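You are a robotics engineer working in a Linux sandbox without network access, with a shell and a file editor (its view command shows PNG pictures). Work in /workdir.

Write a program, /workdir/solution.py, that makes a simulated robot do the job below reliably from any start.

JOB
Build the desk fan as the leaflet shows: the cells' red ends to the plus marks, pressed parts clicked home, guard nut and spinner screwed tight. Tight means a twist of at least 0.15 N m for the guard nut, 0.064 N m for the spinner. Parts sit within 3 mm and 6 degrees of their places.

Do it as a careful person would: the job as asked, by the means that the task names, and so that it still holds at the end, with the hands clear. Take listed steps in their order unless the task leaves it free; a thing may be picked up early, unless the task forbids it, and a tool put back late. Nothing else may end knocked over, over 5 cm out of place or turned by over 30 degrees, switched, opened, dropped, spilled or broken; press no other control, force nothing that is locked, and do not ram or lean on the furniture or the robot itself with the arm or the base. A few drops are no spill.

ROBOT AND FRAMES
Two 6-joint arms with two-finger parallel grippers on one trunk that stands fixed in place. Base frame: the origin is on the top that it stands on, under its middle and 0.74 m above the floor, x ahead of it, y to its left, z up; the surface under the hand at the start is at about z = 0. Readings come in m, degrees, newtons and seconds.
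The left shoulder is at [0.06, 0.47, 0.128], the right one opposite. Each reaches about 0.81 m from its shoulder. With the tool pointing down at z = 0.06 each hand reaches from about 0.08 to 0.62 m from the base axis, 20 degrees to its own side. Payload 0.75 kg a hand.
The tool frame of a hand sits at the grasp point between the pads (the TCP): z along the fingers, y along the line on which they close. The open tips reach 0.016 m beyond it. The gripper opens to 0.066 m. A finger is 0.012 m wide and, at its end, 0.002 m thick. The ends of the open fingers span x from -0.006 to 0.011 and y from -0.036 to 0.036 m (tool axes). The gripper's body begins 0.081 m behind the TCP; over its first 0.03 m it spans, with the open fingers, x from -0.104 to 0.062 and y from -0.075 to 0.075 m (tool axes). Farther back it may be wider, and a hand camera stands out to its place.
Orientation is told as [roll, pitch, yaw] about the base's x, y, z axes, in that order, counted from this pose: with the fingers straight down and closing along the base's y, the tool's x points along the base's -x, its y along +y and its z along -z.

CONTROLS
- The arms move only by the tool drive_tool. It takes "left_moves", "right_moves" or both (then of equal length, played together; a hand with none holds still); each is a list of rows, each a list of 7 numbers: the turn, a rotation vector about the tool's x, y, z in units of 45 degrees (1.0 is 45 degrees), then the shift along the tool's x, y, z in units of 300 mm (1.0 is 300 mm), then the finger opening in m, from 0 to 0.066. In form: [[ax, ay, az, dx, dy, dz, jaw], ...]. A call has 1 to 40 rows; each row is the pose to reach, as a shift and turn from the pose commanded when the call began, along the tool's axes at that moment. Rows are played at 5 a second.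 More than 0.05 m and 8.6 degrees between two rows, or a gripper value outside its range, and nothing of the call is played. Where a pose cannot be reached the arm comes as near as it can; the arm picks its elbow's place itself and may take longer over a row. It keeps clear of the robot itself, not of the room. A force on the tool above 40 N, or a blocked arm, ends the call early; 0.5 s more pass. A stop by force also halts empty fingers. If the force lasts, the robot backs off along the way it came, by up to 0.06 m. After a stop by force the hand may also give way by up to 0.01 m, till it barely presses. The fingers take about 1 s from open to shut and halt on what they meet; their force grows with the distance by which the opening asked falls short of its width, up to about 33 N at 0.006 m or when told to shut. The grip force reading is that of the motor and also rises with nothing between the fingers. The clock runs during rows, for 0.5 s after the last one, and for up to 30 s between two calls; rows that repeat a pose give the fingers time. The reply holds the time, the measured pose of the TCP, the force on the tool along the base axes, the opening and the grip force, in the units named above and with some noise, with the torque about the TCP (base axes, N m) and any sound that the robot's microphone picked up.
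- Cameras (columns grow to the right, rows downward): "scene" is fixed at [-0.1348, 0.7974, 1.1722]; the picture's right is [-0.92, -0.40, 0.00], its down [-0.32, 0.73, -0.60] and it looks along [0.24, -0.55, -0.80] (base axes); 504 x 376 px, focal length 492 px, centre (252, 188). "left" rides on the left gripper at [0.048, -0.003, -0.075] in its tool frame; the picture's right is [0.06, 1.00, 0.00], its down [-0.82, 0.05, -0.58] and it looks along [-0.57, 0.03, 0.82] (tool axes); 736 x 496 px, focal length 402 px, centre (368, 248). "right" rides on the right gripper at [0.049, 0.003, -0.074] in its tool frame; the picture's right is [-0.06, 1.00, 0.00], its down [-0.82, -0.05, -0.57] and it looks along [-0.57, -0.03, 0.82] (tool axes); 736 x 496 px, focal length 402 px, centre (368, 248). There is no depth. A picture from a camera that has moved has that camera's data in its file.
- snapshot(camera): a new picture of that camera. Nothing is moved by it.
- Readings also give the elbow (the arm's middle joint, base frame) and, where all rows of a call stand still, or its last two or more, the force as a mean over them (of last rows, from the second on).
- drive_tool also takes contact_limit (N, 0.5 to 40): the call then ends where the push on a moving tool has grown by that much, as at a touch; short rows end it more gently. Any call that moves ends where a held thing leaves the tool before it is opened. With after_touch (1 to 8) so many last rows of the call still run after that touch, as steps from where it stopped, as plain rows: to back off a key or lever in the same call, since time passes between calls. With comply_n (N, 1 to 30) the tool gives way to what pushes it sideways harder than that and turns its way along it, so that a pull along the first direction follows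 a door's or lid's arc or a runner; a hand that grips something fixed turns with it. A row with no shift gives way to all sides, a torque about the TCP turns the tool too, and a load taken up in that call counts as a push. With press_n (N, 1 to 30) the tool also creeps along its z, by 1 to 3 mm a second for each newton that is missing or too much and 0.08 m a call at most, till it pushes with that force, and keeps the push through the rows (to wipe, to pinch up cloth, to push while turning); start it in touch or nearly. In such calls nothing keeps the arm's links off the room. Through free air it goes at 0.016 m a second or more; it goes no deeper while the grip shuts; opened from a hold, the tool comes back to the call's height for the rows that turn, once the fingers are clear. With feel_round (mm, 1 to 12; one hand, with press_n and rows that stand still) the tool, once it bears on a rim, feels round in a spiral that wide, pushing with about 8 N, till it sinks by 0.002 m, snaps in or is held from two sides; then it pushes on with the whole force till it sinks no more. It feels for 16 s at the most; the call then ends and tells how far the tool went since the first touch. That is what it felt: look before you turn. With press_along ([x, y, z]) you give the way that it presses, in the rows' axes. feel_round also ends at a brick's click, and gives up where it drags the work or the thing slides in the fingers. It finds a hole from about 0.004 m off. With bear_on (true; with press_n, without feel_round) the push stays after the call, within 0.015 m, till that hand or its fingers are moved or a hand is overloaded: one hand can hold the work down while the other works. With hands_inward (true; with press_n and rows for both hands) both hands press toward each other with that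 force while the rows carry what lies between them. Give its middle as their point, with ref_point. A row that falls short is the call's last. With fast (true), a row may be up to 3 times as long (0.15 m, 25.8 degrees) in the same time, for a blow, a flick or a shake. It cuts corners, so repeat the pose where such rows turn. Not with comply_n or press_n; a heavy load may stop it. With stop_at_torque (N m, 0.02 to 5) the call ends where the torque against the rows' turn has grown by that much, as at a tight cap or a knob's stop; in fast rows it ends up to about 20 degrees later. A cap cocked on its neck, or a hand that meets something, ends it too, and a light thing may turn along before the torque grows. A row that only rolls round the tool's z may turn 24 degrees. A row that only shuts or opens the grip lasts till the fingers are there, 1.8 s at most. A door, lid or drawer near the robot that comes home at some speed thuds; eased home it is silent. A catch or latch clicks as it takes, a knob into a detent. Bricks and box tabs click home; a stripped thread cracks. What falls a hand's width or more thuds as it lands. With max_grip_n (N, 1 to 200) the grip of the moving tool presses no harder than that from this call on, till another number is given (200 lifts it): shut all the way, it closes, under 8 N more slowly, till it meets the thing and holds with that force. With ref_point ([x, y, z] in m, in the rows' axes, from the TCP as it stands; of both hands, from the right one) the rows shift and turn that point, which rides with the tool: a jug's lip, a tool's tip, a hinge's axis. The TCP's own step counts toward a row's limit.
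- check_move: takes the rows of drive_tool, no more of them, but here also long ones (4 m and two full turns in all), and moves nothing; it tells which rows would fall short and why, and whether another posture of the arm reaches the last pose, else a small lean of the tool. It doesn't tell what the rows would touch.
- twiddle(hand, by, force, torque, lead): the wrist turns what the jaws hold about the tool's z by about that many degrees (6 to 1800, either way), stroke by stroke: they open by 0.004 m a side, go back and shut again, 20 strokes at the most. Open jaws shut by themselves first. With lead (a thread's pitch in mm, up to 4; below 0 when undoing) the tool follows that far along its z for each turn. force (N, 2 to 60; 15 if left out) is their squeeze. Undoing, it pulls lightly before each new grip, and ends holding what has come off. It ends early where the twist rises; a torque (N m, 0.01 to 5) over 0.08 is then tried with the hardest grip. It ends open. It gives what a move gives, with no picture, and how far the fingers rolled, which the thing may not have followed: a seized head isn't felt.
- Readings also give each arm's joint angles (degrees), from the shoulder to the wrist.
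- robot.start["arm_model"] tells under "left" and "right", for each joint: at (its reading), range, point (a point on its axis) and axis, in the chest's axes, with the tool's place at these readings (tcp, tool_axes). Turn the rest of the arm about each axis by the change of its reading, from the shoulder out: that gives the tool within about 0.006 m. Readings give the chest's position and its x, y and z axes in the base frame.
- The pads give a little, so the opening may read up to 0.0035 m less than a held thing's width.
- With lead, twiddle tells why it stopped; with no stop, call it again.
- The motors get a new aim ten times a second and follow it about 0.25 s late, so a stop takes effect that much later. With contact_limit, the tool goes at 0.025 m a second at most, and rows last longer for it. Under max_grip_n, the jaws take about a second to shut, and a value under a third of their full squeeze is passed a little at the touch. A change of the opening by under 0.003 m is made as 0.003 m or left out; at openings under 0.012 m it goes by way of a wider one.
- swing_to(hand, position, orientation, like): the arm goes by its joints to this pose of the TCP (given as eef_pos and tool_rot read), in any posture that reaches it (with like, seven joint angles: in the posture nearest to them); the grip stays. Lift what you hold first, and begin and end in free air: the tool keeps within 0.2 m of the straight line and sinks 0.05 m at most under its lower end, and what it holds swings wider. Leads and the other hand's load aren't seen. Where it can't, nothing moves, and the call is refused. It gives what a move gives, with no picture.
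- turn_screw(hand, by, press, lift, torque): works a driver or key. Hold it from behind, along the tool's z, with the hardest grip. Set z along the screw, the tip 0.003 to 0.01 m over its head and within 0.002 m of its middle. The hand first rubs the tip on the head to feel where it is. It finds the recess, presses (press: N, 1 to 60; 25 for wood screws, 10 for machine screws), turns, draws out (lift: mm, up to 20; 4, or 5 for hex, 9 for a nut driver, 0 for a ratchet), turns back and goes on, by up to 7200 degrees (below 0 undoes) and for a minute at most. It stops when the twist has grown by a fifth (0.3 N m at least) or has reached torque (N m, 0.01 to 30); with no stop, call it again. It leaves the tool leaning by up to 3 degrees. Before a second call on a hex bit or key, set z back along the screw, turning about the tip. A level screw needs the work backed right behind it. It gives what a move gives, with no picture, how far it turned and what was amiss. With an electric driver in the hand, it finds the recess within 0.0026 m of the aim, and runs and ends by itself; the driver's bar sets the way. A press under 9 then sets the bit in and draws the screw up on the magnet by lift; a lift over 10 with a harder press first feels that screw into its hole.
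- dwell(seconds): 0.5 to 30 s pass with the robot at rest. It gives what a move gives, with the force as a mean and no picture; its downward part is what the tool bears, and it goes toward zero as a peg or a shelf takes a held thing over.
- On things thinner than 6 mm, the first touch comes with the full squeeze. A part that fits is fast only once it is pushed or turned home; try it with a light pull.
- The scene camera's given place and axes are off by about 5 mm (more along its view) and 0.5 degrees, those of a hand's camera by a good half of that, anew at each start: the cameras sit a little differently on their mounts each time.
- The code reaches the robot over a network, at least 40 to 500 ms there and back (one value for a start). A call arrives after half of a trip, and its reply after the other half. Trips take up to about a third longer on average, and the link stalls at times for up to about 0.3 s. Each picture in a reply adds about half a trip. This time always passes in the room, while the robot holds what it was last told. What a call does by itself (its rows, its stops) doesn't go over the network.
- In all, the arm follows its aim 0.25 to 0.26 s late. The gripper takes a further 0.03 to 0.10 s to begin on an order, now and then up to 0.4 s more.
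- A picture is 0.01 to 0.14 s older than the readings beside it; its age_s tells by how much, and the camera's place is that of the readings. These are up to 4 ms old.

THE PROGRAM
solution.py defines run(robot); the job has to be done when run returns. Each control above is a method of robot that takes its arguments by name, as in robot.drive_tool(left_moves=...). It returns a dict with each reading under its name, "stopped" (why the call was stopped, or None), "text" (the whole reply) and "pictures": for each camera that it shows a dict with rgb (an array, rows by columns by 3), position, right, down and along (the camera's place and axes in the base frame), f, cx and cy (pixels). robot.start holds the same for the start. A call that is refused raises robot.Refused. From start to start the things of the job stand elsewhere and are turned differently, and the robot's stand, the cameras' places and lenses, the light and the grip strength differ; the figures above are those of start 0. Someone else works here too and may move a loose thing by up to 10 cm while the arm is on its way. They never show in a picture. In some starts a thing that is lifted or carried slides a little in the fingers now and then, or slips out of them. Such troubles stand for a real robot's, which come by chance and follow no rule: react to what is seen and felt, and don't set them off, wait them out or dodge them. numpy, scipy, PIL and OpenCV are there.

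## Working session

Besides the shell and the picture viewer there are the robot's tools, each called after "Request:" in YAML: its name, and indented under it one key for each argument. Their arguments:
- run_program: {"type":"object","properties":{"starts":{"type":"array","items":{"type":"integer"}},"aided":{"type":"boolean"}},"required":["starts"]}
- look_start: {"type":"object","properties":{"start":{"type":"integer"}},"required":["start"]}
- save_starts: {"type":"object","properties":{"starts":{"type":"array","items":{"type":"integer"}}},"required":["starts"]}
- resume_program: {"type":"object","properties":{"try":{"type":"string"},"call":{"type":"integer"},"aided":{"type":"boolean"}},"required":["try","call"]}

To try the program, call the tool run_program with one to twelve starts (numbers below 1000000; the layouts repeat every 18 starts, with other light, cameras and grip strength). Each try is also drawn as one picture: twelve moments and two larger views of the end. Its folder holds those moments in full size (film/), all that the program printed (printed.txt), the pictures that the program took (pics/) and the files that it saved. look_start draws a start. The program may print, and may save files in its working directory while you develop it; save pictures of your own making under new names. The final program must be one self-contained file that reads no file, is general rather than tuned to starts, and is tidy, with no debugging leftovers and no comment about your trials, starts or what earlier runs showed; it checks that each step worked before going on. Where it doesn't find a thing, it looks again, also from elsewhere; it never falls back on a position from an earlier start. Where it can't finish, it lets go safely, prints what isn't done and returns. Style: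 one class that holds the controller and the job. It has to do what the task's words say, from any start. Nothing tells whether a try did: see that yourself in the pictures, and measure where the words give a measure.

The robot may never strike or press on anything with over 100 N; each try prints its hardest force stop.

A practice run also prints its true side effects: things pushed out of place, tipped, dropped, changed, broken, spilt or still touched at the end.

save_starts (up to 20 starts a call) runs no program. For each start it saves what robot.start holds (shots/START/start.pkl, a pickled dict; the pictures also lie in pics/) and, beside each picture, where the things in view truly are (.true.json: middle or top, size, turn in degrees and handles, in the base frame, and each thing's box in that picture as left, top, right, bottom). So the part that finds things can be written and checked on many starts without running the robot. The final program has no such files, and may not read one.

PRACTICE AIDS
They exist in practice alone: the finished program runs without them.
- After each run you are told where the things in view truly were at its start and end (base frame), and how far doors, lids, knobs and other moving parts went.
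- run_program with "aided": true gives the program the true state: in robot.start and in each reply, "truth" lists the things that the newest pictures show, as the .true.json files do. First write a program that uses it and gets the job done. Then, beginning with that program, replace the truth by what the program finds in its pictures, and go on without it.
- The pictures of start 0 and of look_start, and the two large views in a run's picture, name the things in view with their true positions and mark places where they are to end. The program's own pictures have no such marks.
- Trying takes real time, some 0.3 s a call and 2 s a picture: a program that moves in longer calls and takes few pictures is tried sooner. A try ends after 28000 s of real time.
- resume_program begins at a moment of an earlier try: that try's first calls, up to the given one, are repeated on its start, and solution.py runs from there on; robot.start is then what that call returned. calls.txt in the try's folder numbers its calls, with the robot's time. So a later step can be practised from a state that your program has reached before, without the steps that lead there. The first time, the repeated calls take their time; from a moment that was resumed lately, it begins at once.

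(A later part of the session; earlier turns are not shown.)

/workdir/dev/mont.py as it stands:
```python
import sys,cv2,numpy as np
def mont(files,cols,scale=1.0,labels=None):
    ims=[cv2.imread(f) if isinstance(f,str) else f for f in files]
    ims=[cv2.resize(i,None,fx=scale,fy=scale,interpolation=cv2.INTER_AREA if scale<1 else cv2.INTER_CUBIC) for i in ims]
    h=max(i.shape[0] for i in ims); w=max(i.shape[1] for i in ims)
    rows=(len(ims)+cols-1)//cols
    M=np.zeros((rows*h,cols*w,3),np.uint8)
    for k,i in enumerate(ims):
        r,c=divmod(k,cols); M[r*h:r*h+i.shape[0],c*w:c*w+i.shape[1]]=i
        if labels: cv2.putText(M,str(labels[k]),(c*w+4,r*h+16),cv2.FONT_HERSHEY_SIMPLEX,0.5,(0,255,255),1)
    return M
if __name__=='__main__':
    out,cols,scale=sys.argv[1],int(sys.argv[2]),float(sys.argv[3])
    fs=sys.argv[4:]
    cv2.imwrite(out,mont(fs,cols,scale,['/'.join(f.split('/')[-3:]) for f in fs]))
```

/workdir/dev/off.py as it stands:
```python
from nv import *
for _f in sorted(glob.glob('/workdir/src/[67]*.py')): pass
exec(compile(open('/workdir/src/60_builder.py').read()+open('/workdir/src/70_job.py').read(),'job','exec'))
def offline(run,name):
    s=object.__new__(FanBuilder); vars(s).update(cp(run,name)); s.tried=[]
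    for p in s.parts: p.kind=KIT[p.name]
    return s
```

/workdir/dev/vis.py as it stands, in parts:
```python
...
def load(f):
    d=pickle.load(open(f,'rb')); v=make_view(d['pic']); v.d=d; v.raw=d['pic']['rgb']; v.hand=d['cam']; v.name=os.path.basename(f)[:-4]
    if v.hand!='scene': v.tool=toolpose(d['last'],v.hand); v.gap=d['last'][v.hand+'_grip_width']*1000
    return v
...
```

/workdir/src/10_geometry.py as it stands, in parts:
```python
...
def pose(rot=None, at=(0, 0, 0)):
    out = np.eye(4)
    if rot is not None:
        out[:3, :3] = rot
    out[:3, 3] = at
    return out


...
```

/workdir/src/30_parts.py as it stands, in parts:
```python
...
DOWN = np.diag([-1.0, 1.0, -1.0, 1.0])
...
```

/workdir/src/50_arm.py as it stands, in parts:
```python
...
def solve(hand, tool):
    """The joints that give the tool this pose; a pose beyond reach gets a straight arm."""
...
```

```bash
cd /workdir; cat src/50_arm.py; cat src/10_geometry.py
```

```text
# ---------------------------------------------------------------- arms
# Joints: waist, shoulder, elbow, forearm roll, wrist pitch, wrist roll.

SHOULDERS = {"left": np.array([60.0, 470.0, 128.0]), "right": np.array([60.0, -470.0, 128.0])}
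UPPER_ARM, FOREARM, WRIST, KINK = 305.85, 300.0, 199.8, 11.22
JOINT_ENDS = np.array([[-174, -103, 16, -174, 3, -174], [174, 69, 177, 174, 125, 174]])
JOINT_RANGE = np.array([[-170, -98, 26, -70, 18, -165], [170, 66, 170, 70, 122, 165]])
LEVEL_RANGE = np.array([[-170, -98, 26, -150, 30, -165], [170, 66, 170, 150, 115, 165]])
STIFFNESS = np.array([43, 265, 227, 10.4, 37, 10.4])  # N m per radian
PLAY = np.array([0.14, 1.05, 0.39, 0.13, 0.25, 0.2])
SAG = np.array([0, -1.0, -0.3, 0, 0, 0])
STILL = np.array([0.015, 0.02, 0.03, 0.04, 0.04, 0.15])
LAZY = np.array([0, 0, 1.5, 0.5, 0, 0.4])
WIDEST = 66.0
FINGER_GREY = np.array([0.97, 1.0, 0.92])

# Balls (x, y, z, radius) that fill a shut finger and the rest of the hand, in the tool's frame.
FINGER_BALLS = np.array([(-1, 1, 16, 1.2), (7, 1, 16, 1.2), (-2.5, 3, 9, 2.5), (7.5, 3, 9, 2.5), (-4, 5.5, -1, 4.5),
                         (8, 5.5, -1, 4.5), (-7, 9, -14, 6.5), (9, 9, -14, 6.5), (-10, 13, -31, 9.5),
                         (10, 13, -31, 9.5), (-12, 15, -55, 15), (17, 15, -55, 15)])
HAND_BALLS = np.array([(0, -55, -103, 24), (0, -20, -103, 24), (0, 20, -103, 24), (0, 55, -103, 24), (42, 0, -92, 24),
                       (42, 0, -125, 26), (-45, 0, -115, 30), (-80, 0, -118, 30), (0, 0, -145, 45), (0, 0, -200, 45)])


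def joint_frames(hand, q):
    """For each joint a frame on its axis, and last the tool's frame."""
    frames = [shift(*SHOULDERS[hand]) @ rot_z(q[0])]
    for link in (rot_y(q[1] + KINK), shift(z=UPPER_ARM) @ rot_y(q[2] - KINK), shift(z=FOREARM) @ rot_z(q[3]),
                 rot_y(q[4]), rot_z(q[5]), shift(z=WRIST)):
        frames.append(frames[-1] @ link)
    return frames


def forward(hand, q):
    return joint_frames(hand, q)[-1]


def joint_twists(hand, q, frame):
    """How a frame that rides on the tool moves, in its own axes, per degree of each joint."""
    return np.column_stack([adjoint(inverse(frame) @ at)[:, 3 + axis]
                            for at, axis in zip(joint_frames(hand, q), (2, 1, 1, 2, 1, 2))])


def solve(hand, tool):
    """The joints that give the tool this pose; a pose beyond reach gets a straight arm."""
    wrist = carry(tool, (0, 0, -WRIST)) - SHOULDERS[hand]
    bend = np.arccos(np.clip((wrist @ wrist - UPPER_ARM ** 2 - FOREARM ** 2) / (2 * UPPER_ARM * FOREARM), -1, 1))
    lift = (np.arctan2(np.hypot(*wrist[:2]), wrist[2])
            - np.arctan2(FOREARM * np.sin(bend), UPPER_ARM + FOREARM * np.cos(bend)))
    rest = inverse(rot_z(bearing(wrist)) @ rot_y(np.degrees(lift + bend))) @ tool
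    return np.r_[bearing(wrist), np.degrees(lift) - KINK, np.degrees(bend) + KINK, bearing(rest[:2, 2]),
                 tilt_of(rest), bearing((-rest[2, 0], rest[2, 1]))]


def from_base(arm, t):
    return norm(t[:2, 3] - SHOULDERS[arm.name][:2])


def slack(arm, tool, limits=JOINT_RANGE):
    """By how many degrees the nearest joint stays within its range; below zero the pose is out of reach.

    The elbow's degrees count less: the straighter it is, the more of its friction reads as a force."""
    q = solve(arm.name, tool) - arm.offsets[:6]
    return min(((q - limits[0]) / (1, 1, 3, 1, 1, 1)).min(), (limits[1] - q).min(), (from_base(arm, tool) - 100) / 4)


def aimed(arm, goal, q, movers):
    """The joints q, with the movers so changed that the finger tips, or the part that they hold, lie as at the goal.

    Two movers leave the height as it comes."""
    q, frame, count = q.copy(), arm.grip if arm.part else TIPS, len(movers)
    for _ in range(2):
        at = shift(*(forward(arm.name, q) @ frame)[:3, 3])
        q[movers] += np.linalg.solve(joint_twists(arm.name, q, at)[:count, movers], (goal @ frame - at)[:count, 3])
    return q


def straight(hand, start, end, count):
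    """Joints along the tool's straight way from one pose to another."""
    turn = turn_of(inverse(start) @ end)
    return [solve(hand, pose((start @ spin(k * turn))[:3, :3], start[:3, 3] + k * (end[:3, 3] - start[:3, 3])))
            for k in np.linspace(0, 1, count + 1)]


def paced(hand, path, speed):
    """The path's points for one row after the other: about `speed` mm apart, and easing in and out."""
    path = np.array(path)
    steps = np.abs(np.diff(path, axis=0))
    tools = [forward(hand, q) for q in path]
    moves = np.array([twist_of(inverse(a) @ b) for a, b in zip(tools, tools[1:])])
    cost = np.maximum(np.linalg.norm(moves[:, :3], axis=1) / speed,
                      np.maximum(np.linalg.norm(moves[:, 3:], axis=1), steps.max(1)) / 7.5)
    marks = np.r_[0, np.cumsum(cost + 1e-6)]
    count = int(np.ceil(marks[-1])) + (2 if marks[-1] > 2 else 0)
    rates = np.minimum(np.minimum(np.arange(1, count + 1), np.arange(count, 0, -1)) / 3, 1)
    return [np.array([np.interp(m, marks, joint) for joint in path.T]) for m in np.cumsum(rates) / rates.sum() * marks[-1]]


def hand_balls(gap):
    finger = FINGER_BALLS + (0, gap / 2, 0, 0)
    return np.vstack([finger, finger * (1, -1, 1, 1), HAND_BALLS])


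def finger_corners(gap, side, z):
    """The corners of a finger's cross-section at a place along the tool."""
    middle, share = TIPS[0, 3], (TIPS[2, 3] - z) / 46
    return rectangle(middle - 5 - 16.1 * share, middle + 5 + 9.5 * share,
                     side * (gap / 2 + 4.5 * share), side * (gap / 2 + 1.8 + 19.8 * share), z)


def fingers_shape(gap):
    fingers = [solid(finger_corners(gap, s, TIPS[2, 3]) + finger_corners(gap, s, -29), DARK) for s in (1, -1)]
    both = trimmed(shape(*fingers), lambda x, y, z: z > -19)
    both.edges[:, 12] = 0
    return both


def finger_mask(view, tool, gap):
    """The pixels that the fingers hide."""
    mask = np.zeros(view.image.shape[:2], np.uint8)
    for s in (1, -1):
        root = [c for z in (-43, -70) for c in rectangle(-26, 32, s * (gap / 2 + 5), s * (gap / 2 + 27), z)]
        for corners in (finger_corners(gap, s, TIPS[2, 3]) + finger_corners(gap, s, -43), finger_corners(gap, s, -32) + root):
            pixels = np.clip(project(view, carry(tool, corners)), -5000, 5000)
            cv2.fillConvexPoly(mask, cv2.convexHull(np.round(pixels).astype(np.int32)), 1)
    return cv2.dilate(mask, np.ones((9, 9)))


def white_balance(view, tool, gap):
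    """The gains that take the camera's colour cast away, going by the grey of the fingers."""
    colour = np.median(view.image[cv2.erode(finger_mask(view, tool, gap), np.ones((41, 41))) > 0], axis=0)
    return FINGER_GREY * colour[1] / colour


# ---------------------------------------------------------------- calibration
# The joints read a little off and the cameras sit a little off. Both are constant, so they follow
# from sightings of things that stand still on the mat, and of the fingers.

OFFSET_SIGMAS = np.r_[1.5, 1.0, 1.0, 3.5, 3.5, 3.5, 4, 4, 4, 0.35, 0.35, 0.35]
SIGHT_SIGMAS = np.array([0.35, 0.35, 0.35, 0.08, 0.08, 0.08])


def sighting(samples, noise=SIGHT_SIGMAS):
    """What the view tells of the body's pose as seen from the camera.

    Its `spot` is to stand for the body's place on the mat; it stays None for the fingers."""
    view, item = samples.view, samples.body
    gaps, weights = misfit(samples, 0.8)
    slopes = sensitivities(samples)[0] * np.sqrt(weights / 2.5)[:, None]
    known, pull = slopes.T @ slopes, slopes.T @ (gaps * np.sqrt(weights / 2.5))
    relative = inverse(view.pose) @ item.pose
    size_error = (0.3 + 3 * ramp(relative[2, 3], 220, 300)) / np.ptp(samples.pixels, axis=0).max()
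    blur = noise + (0, 0, size_error * relative[2, 3], 0, 0, 0)
    spread = adjoint(inverse(relative)) * blur
    soften = np.linalg.inv(np.eye(6) + known @ spread @ spread.T)
    return SimpleNamespace(arm=view.arm, joints=view.joints, relative=relative, known=soften @ known, pull=soften @ pull,
                           spot=None)


def camera_of(arm, joints):
    return forward(arm.name, joints + arm.offsets[:6]) @ arm.mount @ from_twist(arm.offsets[6:])


def calibrate(arms, sightings):
    """Sets the arms' offsets and the spots' poses so that they explain the sightings."""
    spots = list({id(s.spot): s.spot for s in sightings if s.spot is not None}.values())
    start = {id(node): 12 * k for k, node in enumerate(arms)}
    start.update({id(spot): 12 * len(arms) + 6 * k for k, spot in enumerate(spots)})
    size = 12 * len(arms) + 6 * len(spots)
    for tolerance in (3000, 300, 60, 20, 20):
        matrix, vector = np.zeros((size, size)), np.zeros(size)

        def add(index, slopes, known, pull):
            matrix[np.ix_(index, index)] += slopes.T @ known @ slopes
            vector[index] += slopes.T @ pull

        for arm in arms:
            add(start[id(arm)] + np.arange(12), np.eye(12), np.diag(OFFSET_SIGMAS ** -2), -arm.offsets / OFFSET_SIGMAS ** 2)
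        for spot in spots:
            firm = np.array([100, 100, 0.3, 0.1, 0.1, 30]) ** -2.0
            upright = twist_of(inverse(spot.pose) @ shift(*spot.pose[:2, 3]) @ rot_z(yaw_of(spot.pose)))
            add(start[id(spot)] + np.arange(6), np.eye(6), np.diag(firm), firm * upright)
        for s in sightings:
            joints, camera = s.joints + s.arm.offsets[:6], camera_of(s.arm, s.joints)
            index = start[id(s.arm)] + np.arange(12)
            slopes = -np.c_[joint_twists(s.arm.name, joints, camera @ s.relative), adjoint(inverse(s.relative))]
            if s.spot is None:
                where, slopes[:, :6] = forward(s.arm.name, joints), 0
            else:
                where, index, slopes = s.spot.pose, np.r_[index, start[id(s.spot)] + np.arange(6)], np.c_[slopes, np.eye(6)]
            miss = twist_of(inverse(camera @ s.relative) @ where)
            s.misfit = miss @ s.known @ miss
            trust = 1 / (1 + s.misfit / tolerance)
            add(index, slopes, trust * s.known, trust * (s.pull - s.known @ miss))
        doubt = np.linalg.inv(matrix)
        change = doubt @ vector
        for arm in arms:
            own = slice(start[id(arm)], start[id(arm)] + 12)
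            arm.offsets, arm.doubt = arm.offsets + change[own], doubt[own, own]
        for spot in spots:
            spot.pose = spot.pose @ from_twist(change[start[id(spot)]:][:6])


"""Builds the desk fan with two arms, guided by the hand cameras.

Lengths are in mm and angles in degrees, unless a name says otherwise. A pose is a 4 x 4 matrix.
"""
from contextlib import suppress
from itertools import chain, product
from types import SimpleNamespace

import cv2
import numpy as np
from scipy.spatial import ConvexHull
from scipy.spatial.transform import Rotation

# ---------------------------------------------------------------- poses

UP = np.array([0.0, 0.0, 1.0])


def pose(rot=None, at=(0, 0, 0)):
    out = np.eye(4)
    if rot is not None:
        out[:3, :3] = rot
    out[:3, 3] = at
    return out


def shift(x=0.0, y=0.0, z=0.0):
    return pose(at=(x, y, z))


def spin(vector):
    """The turn given by a rotation vector."""
    return pose(cv2.Rodrigues(np.radians(np.asarray(vector, float)))[0])


def rot_x(angle):
    return spin((angle, 0, 0))


def rot_y(angle):
    return spin((0, angle, 0))


def rot_z(angle):
    return spin((0, 0, angle))


def inverse(t):
    return pose(t[:3, :3].T, -t[:3, :3].T @ t[:3, 3])


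def carry(t, points):
    return np.asarray(points, float) @ t[:3, :3].T + t[:3, 3]


def turn_of(t):
    axis = np.array([t[2, 1] - t[1, 2], t[0, 2] - t[2, 0], t[1, 0] - t[0, 1]]) / 2
    cosine = (t[0, 0] + t[1, 1] + t[2, 2] - 1) / 2
    if cosine < -0.99:
        return np.degrees(Rotation.from_matrix(t[:3, :3]).as_rotvec())
    return np.degrees(axis / np.sinc(np.arctan2(norm(axis), cosine) / np.pi))


def twist_of(t):
    """A pose as six numbers: its shift and its rotation vector."""
    return np.concatenate([t[:3, 3], turn_of(t)])


def from_twist(six):
    return pose(spin(six[3:])[:3, :3], six[:3])


def yaw_of(t):
    return np.degrees(np.arctan2(t[1, 0] - t[0, 1], t[0, 0] + t[1, 1]))


def bearing(vector):
    return np.degrees(np.arctan2(vector[1], vector[0]))


def tilt_of(t):
    return np.degrees(np.arccos(np.clip(t[2, 2], -1, 1)))


def adjoint(t):
    """Carries a small twist from the frame t to the frame in which t is given."""
    out, (x, y, z) = np.zeros((6, 6)), np.radians(t[:3, 3])
    out[:3, :3] = out[3:, 3:] = t[:3, :3]
    out[:3, 3:] = np.array([[0, -z, y], [z, 0, -x], [-y, x, 0]]) @ t[:3, :3]
    return out


def upright(t, z=0.0):
    return shift(*t[:2, 3], z) @ rot_z(yaw_of(t))


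def raised(t, height):
    return shift(z=height) @ t


def wrap(angle, period=360.0):
    return (angle + period / 2) % period - period / 2


def unit(vectors):
    vectors = np.asarray(vectors, float)
    return vectors / np.maximum(np.linalg.norm(vectors, axis=-1, keepdims=True), 1e-9)


def ramp(value, zero, one):
    return np.clip((value - zero) / (one - zero), 0, 1)


def norm(vector):
    return float(np.linalg.norm(vector))
```

```bash
cd /workdir; for s in 279 281 283 286; do echo "== $s"; sed -n '/===== place_foot/,/===== cell0/p' runs/030_start$s/dev.txt | grep -v "sight\|calib" | cut -c1-230 | head -24; done
```

```text
== 279
[28 t57 r260 p12] ===== place_foot
[28 t57 r262 p12] site [240.   5.] 180.0 ['lid']
[28 t57 r263 p12] choose lid [222.6  73.4   0. ] left lean 0 gap 66 score 8.8 q [-67.  23.  98.   0.  59. -72.]
[42 t111 r291 p15]   held 1.00 176 [-0.4  0.1  2.2 -0.3 -0.2  0.1] gap 58.1
[44 t114 r295 p16]   held 1.00 176 [ 0.  -0.   0.  -0.1 -0.1  0. ] gap 58.1
[52 t125 r305 p17] choose foot [370.  26.   0.] left lean 20 gap 44 score 8.4 q [-47.  38.  70. -18.  60.  59.]
[66 t146 r322 p20]   held 0.87 453 [ 1.6  0.2  1.1  0.1  0.3 -0.1] gap 24.2
[68 t153 r328 p21]   held 0.85 453 [-0. -0. -0. -0.  0. -0.] gap 24.2
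[93 t214 r381 p30]   truth foot [0.236, 0.038] 180.0 []
[93 t214 r381 p30] ===== cell0
== 281
[28 t57 r260 p12] ===== place_foot
[28 t57 r260 p12] site [230. -10.] 0.0 []
[28 t57 r260 p12] choose foot [383.5  10.3   0. ] left lean 20 gap 44 score 8.5 q [-47.  41.  66. -16.  59.  49.]
[45 t116 r289 p14]   sink 12 [-0.  -0.6  0.3]
[49 t121 r294 p15]   held 0.92 449 [-1.3  0.1  0.  -0.5 -0.9  0. ] gap 24.1
[51 t128 r301 p16]   held 0.89 452 [ 0.1  0.  -0.  -0.  -0.1 -0. ] gap 24.1
[76 t187 r343 p25]   truth foot [0.229, -0.044] 0.0 []
[76 t187 r343 p25] ===== cell0
== 283
[28 t55 r255 p12] ===== place_foot
[28 t55 r256 p12] site [240.   5.] 180.0 ['cell']
[28 t55 r257 p12] choose cell [202.2  -7.1   0. ] left lean 0 gap 38 score 13.6 q [-73.  36.  77.   0.  68. -36.]
[40 t106 r284 p15]   held 0.85 202 [-0.1 -0.   0.9 -0.   0.1  0. ] gap 16.5
[42 t109 r288 p16]   held 0.89 202 [-0. -0. -0. -0.  0. -0.] gap 16.5
[50 t119 r296 p17] choose foot [406.7  23.5   0. ] right lean 30 gap 44 score 6.0 q [ 47.  42.  67.  23.  48. -47.]
[62 t140 r313 p20]   held 0.94 500 [ 0.8 -0.2  0.6  0.  -1.7 -0. ] gap 24.1
   #63 drive_tool {'stopped': 'stopped in row 5 (right hand): the force on the tool passed its limit at 40 N (the readings are from after the stop); the commanded pose is now the measured one'}
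   SETBACK the right arm was held up on its way
[65 t144 r317 p20] RECOVER after the right arm was held up on its way
   #66 drive_tool {'stopped': 'stopped in row 8 (right hand): the force on the tool passed its limit at 40 N (the readings are from after the stop); the commanded pose is now the measured one'}
   SETBACK the right arm was held up on its way
   #69 drive_tool {'stopped': 'stopped in row 5 (right hand): the force on the tool passed its limit at 40 N (the readings are from after the stop); the commanded pose is now the measured one'}
   SETBACK the right arm was held up on its way
[71 t154 r325 p20] RECOVER after the right arm was held up on its way
[74 t164 r334 p21]   held 0.88 500 [-0.7 -0.1  0.   0.4 -8.8 -0.1] gap 24.1
[98 t220 r378 p30]   truth foot [0.237, 0.042] -180.0 []
[98 t220 r378 p30] ===== cell0
== 286
[28 t62 r245 p12] ===== place_foot
[28 t62 r248 p12] site [220.  -5.] 180.0 ['lid']
[28 t62 r252 p12] choose lid [176.2  -6.2   0. ] right lean 0 gap 66 score 8.8 q [76. 31. 84.  0. 65. 70.]
[44 t120 r283 p15]   held 1.00 183 [-0.4  0.   1.7 -0.1 -0.2  0.2] gap 58.1
[46 t127 r291 p16]   held 1.00 183 [-0.  -0.   0.  -0.  -0.1 -0. ] gap 58.1
[56 t142 r303 p17] choose foot [439.8   1.9   0. ] left lean 40 gap 44 score 2.8 q [-38.  45.  65. -42.  52.  76.]
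[71 t167 r320 p19]   sink 10 [-0.5  0.3  1.1]
[75 t173 r326 p20]   held 0.89 500 [ 0.2  0.   0.  -0.3 -0.7 -0.1] gap 24.2
   #76 drive_tool {'stopped': 'stopped in row 6 (left hand): the force on the tool passed its limit at 40 N (the readings are from after the stop); the commanded pose is now the measured one'}
   SETBACK the left arm was held up on its way
[78 t178 r330 p20] RECOVER after the left arm was held up on its way
   #79 drive_tool {'stopped': 'stopped in row 8 (left hand): the force on the tool passed its limit at 40 N (the readings are from after the stop); the commanded pose is now the measured one'}
   SETBACK the left arm was held up on its way
   #82 drive_tool {'stopped': 'stopped in row 7 (left hand): the force on the tool passed its limit at 40 N (the readings are from after the stop); the commanded pose is now the measured one'}
   SETBACK the left arm was held up on its way
[84 t189 r339 p20] RECOVER after the left arm was held up on its way
[87 t198 r349 p21]   held 0.89 490 [-0.2  0.1  0.  -0.9 -3.   0.5] gap 24.2
   SETBACK the foot is not on the site
[114 t267 r402 p30] RECOVER after the foot is not on the site
[119 t280 r411 p31] stock ['foot'] [('foot', array([178.,  36.,   0.]))]
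[119 t280 r411 p31] choose foot [177.5  36.4   0. ] left lean 0 gap 44 score 13.2 q [-76.  31.  82.   0.  67. -75.]
[135 t305 r432 p34]   held 0.92 450 [-0.4 -0.1  0.9  0.3 -0.1 -0.1] gap 24.2
[137 t310 r437 p35]   held 0.92 450 [ 0.  0.  0.  0. -0. -0.] gap 24.2
[162 t375 r482 p44]   truth foot [0.224, 0.028] -180.0 []
```

```bash
cd /workdir; sed -n '/===== cell0/,/===== lid0/p' runs/030_start275/dev.txt | grep -v "  sight\|calib\|  fan\|push" | cut -c1-250 | head -40; cat dev/lay.py | head -30
```

```text
[104 t249 r372 p30] ===== cell0
[104 t249 r372 p30] choose cell [188.4 234.    0. ] left lean 0 gap 38 score 13.4 q [-62.  -1. 135.   0.  47.  59.]
[117 t274 r389 p33]   held 0.85 203 [-0.1  0.   0.1 -0.   0.1  0.1] gap 16.3
[121 t281 r397 p35]   held 0.71 203 [-0.1  0.   0.  -0.1  0.  -0.3] gap 16.3
[125 t286 r403 p36]   held 0.71 202 [ 0.1 -0.   0.   0.   0.2 -0.1] gap 16.3
[148 t320 r441 p37]   held 0.85 154 [ -4.6  -0.1  -3.7  -2.2 -11.6   0.1] gap 16.5
   SETBACK the cell does not go in
[150 t325 r446 p37] RECOVER after the cell does not go in
[153 t330 r452 p38]   held 0.83 154 [-0.1  0.  -0.1  0.  -0.2  0. ] gap 16.5
[160 t342 r461 p39] choose cell [180.5 239.6   0. ] left lean 0 gap 38 score 13.4 q [-63.  -3. 136.   0.  46.  59.]
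[172 t357 r475 p42]   held 0.77 203 [0.4 0.  0.3 0.  0.1 0. ] gap 16.5
   SETBACK the fan had moved
[179 t377 r497 p45] RECOVER after the fan had moved
[184 t390 r511 p46]   held 0.79 202 [-0.1  0.  -0.   0.   0.  -0. ] gap 16.5
[192 t402 r523 p47] choose cell [180.6 239.    0. ] left lean 0 gap 38 score 12.8 q [ -62.   -3.  137.    0.   46. -121.]
[204 t423 r541 p50]   held 0.79 199 [-0.8  0.  -0.1  0.   0.1  0. ] gap 16.5
[208 t429 r550 p52]   held 0.82 201 [-0.6  0.1  1.4 -0.1 -0.8  0.1] gap 16.5
[211 t433 r555 p53]   held 0.83 201 [-0.   0.1  0.   0.  -0.  -0.1] gap 16.5
   #227 drive_tool {'heard': 'snap'}
[230 t462 r586 p53]   truth foot [0.221, 0.119] -154.0 [('cell', 0, -42, 40, -1)]
[230 t462 r586 p53] ===== cell1
   #232 check_move {'left hand would fall short': "row 7, 8 (row 7: the arm would meet the robot's body; short by 0.007 m and 0.0 degrees; no clear posture reaches the last pose from here; it does with the tool turned by [-14.0, 4.0, 1.0] degrees abo
   #233 check_move {'left hand would fall short': "row 7, 8 (row 7: the arm would meet the robot's body; short by 0.008 m and 0.0 degrees; no clear posture reaches the last pose from here; it does with the tool turned by [4.0, 14.0, 0.0] degrees abou
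[234 t466 r589 p53] choose cell [222.4 496.4   0. ] left lean 10 gap 38 score 11.0 q [ 20. -16. 151. -10.  52. -45.] met 2
   #237 drive_tool {'left hand out of reach, approached as far as the arm can': "row 2 (row 2: the arm would meet the robot's body; short by 0.006 m and 0.0 degrees)"}
   SETBACK the left arm was held up on its way
[238 t474 r595 p54] RECOVER after the left arm was held up on its way
   #242 check_move {'left hand would fall short': "row 5, 6, 7, 8 (row 5: the arm would meet the robot's body; short by 0.009 m and 0.0 degrees; no clear posture reaches the last pose from here; it does with the tool turned by [-15.0, 26.0, 0.0] degr
   #243 check_move {'left hand would fall short': "row 5, 6, 7, 8 (row 5: the arm would meet the robot's body; short by 0.014 m and 0.0 degrees; no clear posture reaches the last pose from here; it does with the tool turned by [8.0, 29.0, 0.0] degree
   #244 check_move {'left hand would fall short': "row 6, 7, 8 (row 6: the arm would meet the robot's body; short by 0.014 m and 0.0 degrees; no clear posture reaches the last pose from here; it does with the tool turned by [-8.0, 13.0, -2.0] degrees
   #245 check_move {'left hand would fall short': "row 5, 6, 7, 8 (row 5: the arm would meet the robot's body; short by 0.006 m and 0.0 degrees; no clear posture reaches the last pose from here; it does with the tool turned by [4.0, 14.0, -3.0] degre
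   #246 check_move {'left hand would fall short': "row 7, 8 (row 7: the arm would meet the robot's body; short by 0.017 m and 0.0 degrees; no clear posture reaches the last pose from here; it does with the tool turned by [-14.0, 4.0, 1.0] degrees abo
   #247 check_move {'left hand would fall short': "row 6, 7, 8 (row 6: the arm would meet the robot's body; short by 0.011 m and 0.0 degrees; no clear posture reaches the last pose from here; it does with the tool turned by [3.0, 14.0, -5.0] degrees 
[248 t480 r601 p54] choose cell [219.5 498.2   0. ] left lean 30 gap 38 score 6.3 q [ 35.  -2. 144. -20.  65. -25.] met 6
   #251 drive_tool {'left hand out of reach, approached as far as the arm can': "row 4 (row 4: the arm would meet the robot's body; short by 0.01 m and 0.0 degrees)"}
   SETBACK the left arm was held up on its way
[252 t490 r607 p55] RECOVER after the left arm was held up on its way
   #256 check_move {'left hand would fall short': "row 5, 6, 7, 8 (row 5: the arm would meet the robot's body; short by 0.008 m and 0.0 degrees; no clear posture reaches the last pose from here; it does with the tool turned by [-15.0, 26.0, 0.0] degr
   #257 check_move {'left hand would fall short': "row 5, 6, 7, 8 (row 5: the arm would meet the robot's body; short by 0.013 m and 0.0 degrees; no clear posture reaches the last pose from here; it does with the tool turned by [8.0, 29.0, 0.0] degree
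   #258 check_move {'left hand would fall short': "row 6, 7, 8 (row 6: the arm would meet the robot's body; short by 0.014 m and 0.0 degrees; no clear posture reaches the last pose from here; it does with the tool turned by [-8.0, 13.0, -2.0] degrees
from vis import *
import json
def truth(i):
    out=[]
    for j in [i]+[k for k in (18,19,21,25,32,36,39,43,50,118,1003,5007) if k%18==i]:
      for c in('scene','left','right'):
        for t in json.load(open(f'../shots/{j}/pics/000_{c}.true.json'))['things']:
            if not any(o['name']==t['name'] and np.hypot(o['centre'][0]-t['centre'][0],o['centre'][1]-t['centre'][1])<0.01 for o in out): out.append(t)
    return out
if __name__=='__main__':
    ims=[]
    for i in range(18):
        s=0.42; im=np.full((int(760*s),int(1150*s),3),255,np.uint8)
        P=lambda x,y:(int((600-y)*s),int((720-x)*s))
        for y,c in((470,(0,0,200)),(-470,(200,0,0))):
            cv2.circle(im,P(60,y),int(100*s),(0,0,0),1); cv2.circle(im,P(60,y),int(590*s),c,1);cv2.circle(im,P(60,y),int(530*s),c,1)
        cv2.circle(im,P(0,0),int(48*s),(0,0,0),-1)
        T=truth(i)
        for t in T:
            c=np.array(t['centre'])*1000; a,b=np.array(t['size'][:2])*500
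            pts=carry(shift(c[0],c[1])@rot_z(t['yaw']),rectangle(-a,a,-b,b,0))
            col={'weighted foot':(0,0,0),'rim clip':(0,128,255),'long cell':(255,0,0)}.get(t['name'],(0,140,0))
            if 'rest' in t['name']: col=(160,160,160)
            cv2.polylines(im,[np.array([P(*p[:2]) for p in pts])],True,col,1)
            ab={'weighted foot':'F','back guard':'B','front guard':'G','three-blade propeller':'Pr','long cell':'','battery lid':'L','speed knob':'k','yoke':'Y','motor pod':'Po','guard nut':'n','spinner':'s','centre cap':'c'}.get(t['name'],'')
            cv2.putText(im,ab,P(c[0]-8,c[1]+10),0,0.4,(0,0,200))
            if t['name']=='weighted foot':
                q=carry(shift(c[0],c[1])@rot_z(t['yaw']),[(0,33,0),(48,54,0)]); cv2.circle(im,P(*q[0,:2]),3,(0,0,255),-1); cv2.circle(im,P(*q[1,:2]),2,(0,0,0),-1)
                print(i,len(T),'axis',q[0,:2].round(),'yaw',t['yaw'],'dist L,R',np.hypot(q[0,0]-60,q[0,1]-470).round(),np.hypot(q[0,0]-60,q[0,1]+470).round())
        cv2.putText(im,str(i),(5,20),0,0.7,(0,0,0),2); ims.append(im)
```

```bash
cd /workdir/dev; cat t66.py; cat > t73.py <<'EOF'
from vis import *
import pickle,sys
log=pickle.load(open('../runs/030_start275/log.pkl','rb'))
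def rt(r,h):
    rot = Rotation.from_euler("xyz", r[h + "_tool_rot"], degrees=True).as_matrix()
    return pose(rot, 1000 * np.array(r[h + "_eef_pos"])) @ DOWN
for n,name,kw,r in log:
    if 230<=n<=238 or 247<=n<=252:
        rows=kw.get('left_moves')
        print(n,name,len(rows) if rows else kw.keys(), [ (k[:30],str(v)[:90]) for k,v in r.items() if 'short' in k or 'reach' in k])
        if 'left_eef_pos' in r: print('    read',rt(r,'left')[:3,3].round(1),solve('left',rt(r,'left')).round(1), 'jaw',rows[-1][6] if rows else None)
        if rows and len(rows)<12:
            for x in rows: print('       ',np.round(np.r_[np.array(x[3:6])*300,np.array(x[:3])*45],1))
EOF
python t73.py | cut -c1-220 | head -90
```

```text
from off import *
log=pickle.load(open(f'/workdir/runs/{sys.argv[1]}/log.pkl','rb')); h=sys.argv[2]; a,b=int(sys.argv[3]),int(sys.argv[4])
prev=None
for n,name,kw,r in log:
    if a<=n<=b and h+'_eef_pos' in r:
        t=toolpose(r,h); q=solve(h,t); rows=np.array(kw.get(h+'_moves',[[0]*7]))
        print(n,name[:5],len(rows),'rows z',(rows[:5,5]*300).round(0),'p',t[:3,3].round(0),'q',q.round(1),'F',r[h+'_ft_force'],str(r['stopped'])[11:17] if r['stopped'] else '')
230 drive_tool 7 []
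    read [215.8 170.   84.1] [-63.3   4.7 112.8   1.5  65.9 -90.2] jaw 0.0215
        [ -0.5  -4.9 -20.4   2.5  -0.   -0.1]
        [ -0.3  -3.8 -30.4   2.5   0.1  -0.2]
        [ -0.8  -2.2 -45.4   2.5   0.1   0.1]
        [ -1.   -1.1 -55.4   2.5   0.1  -0. ]
        [ -1.1  -0.5 -60.4   2.5   0.1  -0. ]
        [ -1.1  -0.5 -60.4   2.5   0.1  -0. ]
        [ -0.9   1.9 -52.2   1.1   0.1  -0. ]
231 drive_tool 13 []
    read [271.  439.9 201.6] [ -8.5 -26.5 120.7   0.4  87.4 -11.9] jaw 0.0215
232 check_move 8 [('left hand would fall short', "row 7, 8 (row 7: the arm would meet the robot's body; short by 0.007 m and 0.0 degrees; no")]
        [ -5.   33.8   4.7  -0.4   1.1 -36. ]
        [ -3.5  68.4   5.   -0.5   1.2 -71.9]
        [ 55.1  60.  111.4  -0.7   1.7 -71.9]
        [ 55.   59.8 126.4  -0.6   1.7 -71.8]
        [ 55.   59.7 141.4  -0.6   1.7 -71.8]
        [ 54.9  59.5 156.3  -0.6   1.7 -71.8]
        [ 54.9  59.4 171.3  -0.6   1.7 -71.8]
        [ 54.8  59.2 186.3  -0.6   1.7 -71.8]
233 check_move 8 [('left hand would fall short', "row 7, 8 (row 7: the arm would meet the robot's body; short by 0.008 m and 0.0 degrees; no")]
        [-4.9 30.4  4.7  0.5  1.  54. ]
        [ -4.3  61.5   4.9   1.2   0.6 108.1]
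        [ 57.2  54.8 111.3   1.8   0.8 108.1]
        [ 57.2  54.7 126.3   1.8   0.8 108.1]
        [ 57.1  54.5 141.3   1.8   0.8 108.2]
        [ 57.1  54.4 156.3   1.8   0.8 108.2]
        [ 57.   54.2 171.3   1.9   0.7 108.2]
        [ 57.   54.  186.3   1.9   0.7 108.2]
234 check_move 8 [('every row is in reach', '')]
        [ -4.9  53.5   4.8  -0.2   1.1 -34.4]
        [  4.9 106.7   5.3  -0.2   1.3 -68.9]
        [ 53.8  61.1 110.6   5.6  10.9 -71.5]
        [ 53.7  60.9 125.6   5.6  10.9 -71.4]
        [ 53.7  60.7 140.6   5.6  11.  -71.4]
        [ 53.6  60.5 155.6   5.7  11.  -71.4]
        [ 53.5  60.2 170.6   5.7  11.  -71.4]
        [ 53.4  59.9 185.5   5.8  11.  -71.4]
235 drive_tool 15 []
    read [216.8 502.   84.2] [ 21.  -26.  144.5  -8.   69.7 -51. ] jaw 0.066
237 drive_tool 7 [('left hand out of reach, approa', "row 2 (row 2: the arm would meet the robot's body; short by 0.006 m and 0.0 degrees)")]
    read [216.5 501.1  75.9] [ 20.9 -24.8 145.6  -8.3  67.8 -50.8] jaw 0.038200000000000005
        [ 0.2  2.5  9.5 -1.2  0.9 -0.2]
        [-1.2  2.8 18.6 -1.2  0.9 -0.1]
        [-3.3  3.2 32.4 -1.3  1.1 -0.1]
        [-4.8  3.3 41.6 -1.3  1.1 -0.1]
        [-5.5  3.6 46.2 -1.3  1.2 -0. ]
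        [-5.5  3.6 46.2 -1.3  1.2 -0. ]
        [-7.1  0.3 41.5 -0.2  0.3  0.1]
238 swing_to dict_keys(['hand', 'position', 'orientation']) []
    read [216.5 499.9  75.6] [ 20.4 -24.7 145.6  -8.3  67.8 -51.2] jaw None
247 check_move 8 [('left hand would fall short', "row 6, 7, 8 (row 6: the arm would meet the robot's body; short by 0.011 m and 0.0 degrees;")]
        [ 0.3 71.3  4.2  1.1  0.1 55.9]
        [ 20.3 137.7   6.    1.6  -1.5 112.4]
        [ 61.5  61.4 104.4  20.2 -14.6 106.6]
        [ 60.9  61.1 119.3  20.2 -14.6 106.7]
        [ 60.3  60.7 134.3  20.2 -14.6 106.7]
        [ 59.7  60.3 149.2  20.2 -14.7 106.7]
        [ 59.1  60.  164.2  20.2 -14.8 106.7]
        [ 58.4  59.6 179.1  20.2 -14.8 106.7]
248 check_move 8 [('every row is in reach', '')]
        [  2.4  84.    4.4   0.9   0.9 -33.4]
        [ 33.  160.1   6.8   1.7   1.5 -66.1]
        [ 58.   68.3 106.3  19.5  27.5 -69.7]
        [ 57.4  67.9 121.3  19.5  27.5 -69.7]
        [ 56.7  67.6 136.2  19.6  27.5 -69.7]
        [ 56.1  67.2 151.1  19.6  27.5 -69.7]
        [ 55.4  66.8 166.1  19.7  27.5 -69.7]
        [ 54.7  66.4 181.   19.7  27.5 -69.7]
249 drive_tool 16 []
    read [219.3 506.   83.5] [ 34.5 -11.5 138.5 -17.9  80.4 -33. ] jaw 0.066
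251 drive_tool 7 [('left hand out of reach, approa', "row 4 (row 4: the arm would meet the robot's body; short by 0.01 m and 0.0 degrees)")]
    read [217.  505.   55.7] [ 34.6  -7.4 141.3 -18.3  74.2 -31. ] jaw 0.038200000000000005
        [-2.2  1.8  8.7 -0.8  1.1 -0.5]
        [-6.7  1.8 16.8 -0.7  1.1 -0.5]
        [-13.5   1.7  29.   -0.6   1.   -0.6]
        [-18.1   1.6  37.1  -0.5   1.   -0.6]
        [-20.3   1.6  41.2  -0.5   1.   -0.6]
        [-20.3   1.6  41.2  -0.5   1.   -0.6]
        [-21.2  -0.9  36.4   0.3  -0.1  -0.2]
252 swing_to dict_keys(['hand', 'position', 'orientation']) []
    read [216.8 505.   55.5] [ 34.6  -7.4 141.4 -18.3  74.1 -31.3] jaw None
```

```bash
cd /workdir; for f in runs/0{24,26,27,28,29,30}_start*/dev.txt; do awk -v f=$(basename $(dirname $f)) '/=====/{s=$NF} /SETBACK/ && /moved|not where|slipped|not on the site/{sub(/^ +SETBACK the /,""); a=a" | "s": "$0} END{if(a)print f a}' $f; done | cut -c1-330; cat dev/t70.py
```

```text
024_start216 | place_foot: foot is not where it was | place_foot: foot is not where it was | place_foot: foot is not where it was | place_foot: foot is not where it was | place_foot: foot is not where it was | place_foot: foot is not where it was | place_foot: foot is not where it was | place_foot: foot is not where it was
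024_start217 | place_foot: foot is not where it was | place_foot: foot is not where it was | place_foot: foot is not where it was | place_foot: foot is not where it was | place_foot: foot is not where it was | place_foot: foot is not where it was | place_foot: foot is not where it was | place_foot: foot is not where it was
024_start219 | cell1: cell is not where it was
024_start223 | cell0: cell slipped out of the fingers | cell0: cell slipped out of the fingers | cell0: cell slipped out of the fingers | cap0: cap is not where it was | cap0: cap is not where it was | cap0: cap is not where it was | cap0: cap is not where it was | cap0: cap is not where it was | cap0: cap is not where it was | 
024_start224 | lid0: lid is not where it was
024_start230 | place_foot: foot is not where it was | place_foot: foot is not where it was | place_foot: foot is not where it was | place_foot: foot is not where it was | place_foot: foot is not where it was | place_foot: foot is not where it was | place_foot: foot is not where it was | place_foot: foot is not where it was
028_start229 | cap0: cap is not where it was | cap0: cap slipped out of the fingers
028_start231 | place_foot: foot is not where it was
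028_start232 | place_foot: lid is not where it was
028_start239 | pod0: pod slipped out of the fingers | propeller0: propeller slipped out of the fingers
028_start241 | place_foot: cap is not where it was | place_foot: cap is not where it was | cell1: cell slipped out of the fingers
029_start252 | clip0: clip is not where it was
029_start253 | cell0: cell is not where it was | cell0: cell slipped out of the fingers | cell0: cell is not where it was | cell0: cell is not where it was | cell0: cell is not where it was | cell0: cell is not where it was | cell0: cell is not where it was
029_start258 | propeller0: propeller is not where it was
029_start261 | nut0: fan had moved
029_start264 | place_foot: foot is not where it was
029_start269 | yoke0: yoke slipped out of the fingers at its place
030_start271 | propeller0: propeller is not where it was
030_start275 | cell0: fan had moved | cell1: fan had moved
030_start277 | cell0: cell is not where it was | nut0: nut is not where it was
030_start281 | cell0: fan had moved | pod0: pod is not where it was | nut0: nut is not where it was
030_start283 | cell1: fan had moved
030_start286 | place_foot: foot is not on the site
import sys,glob,pickle,numpy as np
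run=sys.argv[1]; names=sys.argv[2].split(','); last=None
for f in sorted(glob.glob('/workdir/runs/%s/[0-9]*.pkl'%run)):
    d=pickle.load(open(f,'rb'))
    T=[(t['name'],np.round(1000*np.array(t['centre'])).astype(int).tolist(),t['yaw'],t.get('tilt')) for t in d['truth'] or [] if any(n in t['name'] for n in names)]
    if T and T!=last: print(f.split('/')[-1][:-4],d['n'],T); last=T
```

```bash
cd /workdir/dev; for r in 029_start261 030_start281 030_start283; do echo == $r; python t70.py $r foot | cut -c1-120 | head -12; done; grep -n -B6 -A8 "fan had moved" ../runs/030_start283/dev.txt | cut -c1-200 | head -40
```

```text
== 029_start261
001_l_survey 5 [('weighted foot', [365, 26, 17], -98.0, 0)]
020_l_place_foot 71 [('weighted foot', [233, 35, 46], -180.0, 5)]
021_l_place_foot 82 [('weighted foot', [234, 37, 17], 180.0, 0)]
066_l_knob0 326 [('weighted foot', [234, 38, 17], 180.0, 0)]
078_r_pod0 395 [('weighted foot', [234, 37, 17], 180.0, 0)]
111_r_nut0 598 [('weighted foot', [234, 36, 17], 179.0, 0)]
114_r_nut0 642 [('weighted foot', [238, 31, 17], 175.0, 0)]
119_l_nut0 696 [('weighted foot', [237, 32, 17], 175.0, 0)]
120_l_nut0 718 [('weighted foot', [237, 31, 17], 175.0, 0)]
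134_r_spinner0 800 [('weighted foot', [238, 31, 17], 175.0, 0)]
136_r_spinner0 826 [('weighted foot', [237, 31, 17], 175.0, 0)]
== 030_start281
001_l_survey 5 [('weighted foot', [384, 11, 17], -90.0, 0)]
015_l_place_foot 49 [('weighted foot', [375, 24, 34], -91.0, 1)]
016_l_place_foot 51 [('weighted foot', [227, -45, 48], 0.0, 1)]
017_l_place_foot 59 [('weighted foot', [229, -44, 17], 0.0, 0)]
032_l_cell0 138 [('weighted foot', [215, -47, 17], -3.0, 0)]
041_l_cell0 207 [('weighted foot', [214, -47, 17], -4.0, 0)]
065_r_cell1 363 [('weighted foot', [214, -46, 17], -4.0, 0)]
141_r_spinner0 1004 [('weighted foot', [214, -47, 17], -4.0, 0)]
== 030_start283
001_l_survey 5 [('weighted foot', [403, 28, 17], -98.0, 0)]
020_r_place_foot 62 [('weighted foot', [395, 18, 20], -98.0, 2)]
021_r_place_foot 74 [('weighted foot', [235, 45, 51], -180.0, 8)]
022_r_place_foot 81 [('weighted foot', [237, 42, 17], -180.0, 0)]
037_l_cell1 159 [('weighted foot', [250, 36, 17], 176.0, 0)]
112_r_spinner0 775 [('weighted foot', [250, 35, 17], 176.0, 0)]
114_r_spinner0 807 [('weighted foot', [250, 34, 17], 175.0, 0)]
118_r_spinner0 874 [('weighted foot', [250, 33, 17], 175.0, 0)]
52-[156 t303 r453 p36] choose cell [289.  422.6   0. ] left lean 0 gap 38 score 13.6 q [-12.  -7. 141.   0.  46.  37.]
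53-[159 t311 r458 p37]   sight cell 0.95 0.95 198  [ 0.  -0.1 -0.1]
54-[161 t314 r460 p38]   sight cell 0.91 0.94 246  [0.2 0.  0. ]
55-[168 t321 r467 p39]   held 0.81 200 [-0.5 -0.  -0.4  0.   0.2 -0.1] gap 16.5
56-[170 t326 r472 p40]   fan NOMATCH foot 0.44/350 cell 0.13/154 [0. 0. 0. 0.]
57-[173 t333 r480 p41]   fan  foot 0.95/350 cell 0.88/248 [0.6 0.6 1.8 1.8]
58:   SETBACK the fan had moved
59:[173 t333 r480 p41] RECOVER after the fan had moved
60-[178 t343 r492 p42]   held 0.83 200 [-0.   0.  -0.   0.   0.1  0. ] gap 16.5
61-[186 t353 r503 p43]   sight cell 0.90 0.94 246  [-0.   0.1 -0. ]
62-[186 t353 r503 p43] choose cell [301.5 419.1   0. ] left lean 0 gap 38 score 13.6 q [-12.  -5. 139.   0.  46.  37.]
63-[188 t355 r505 p44]   sight cell 0.89 0.94 246  [ 0.  -0.2 -0.1]
64-[190 t357 r507 p45]   sight cell 0.90 0.94 246  [-0.3  0.1  0. ]
65-[197 t365 r516 p46]   held 0.83 200 [ 0.4  0.   0.1  0.   0.1 -0.2] gap 16.5
66-[199 t369 r521 p47]   fan  foot 0.99/350 cell 0.76/160 [-0.3  0.8 -0.9  0.2]
67-[201 t372 r525 p48]   held 0.86 201 [-0.1 -0.   0.1 -0.1  0.   0. ] gap 16.5
```

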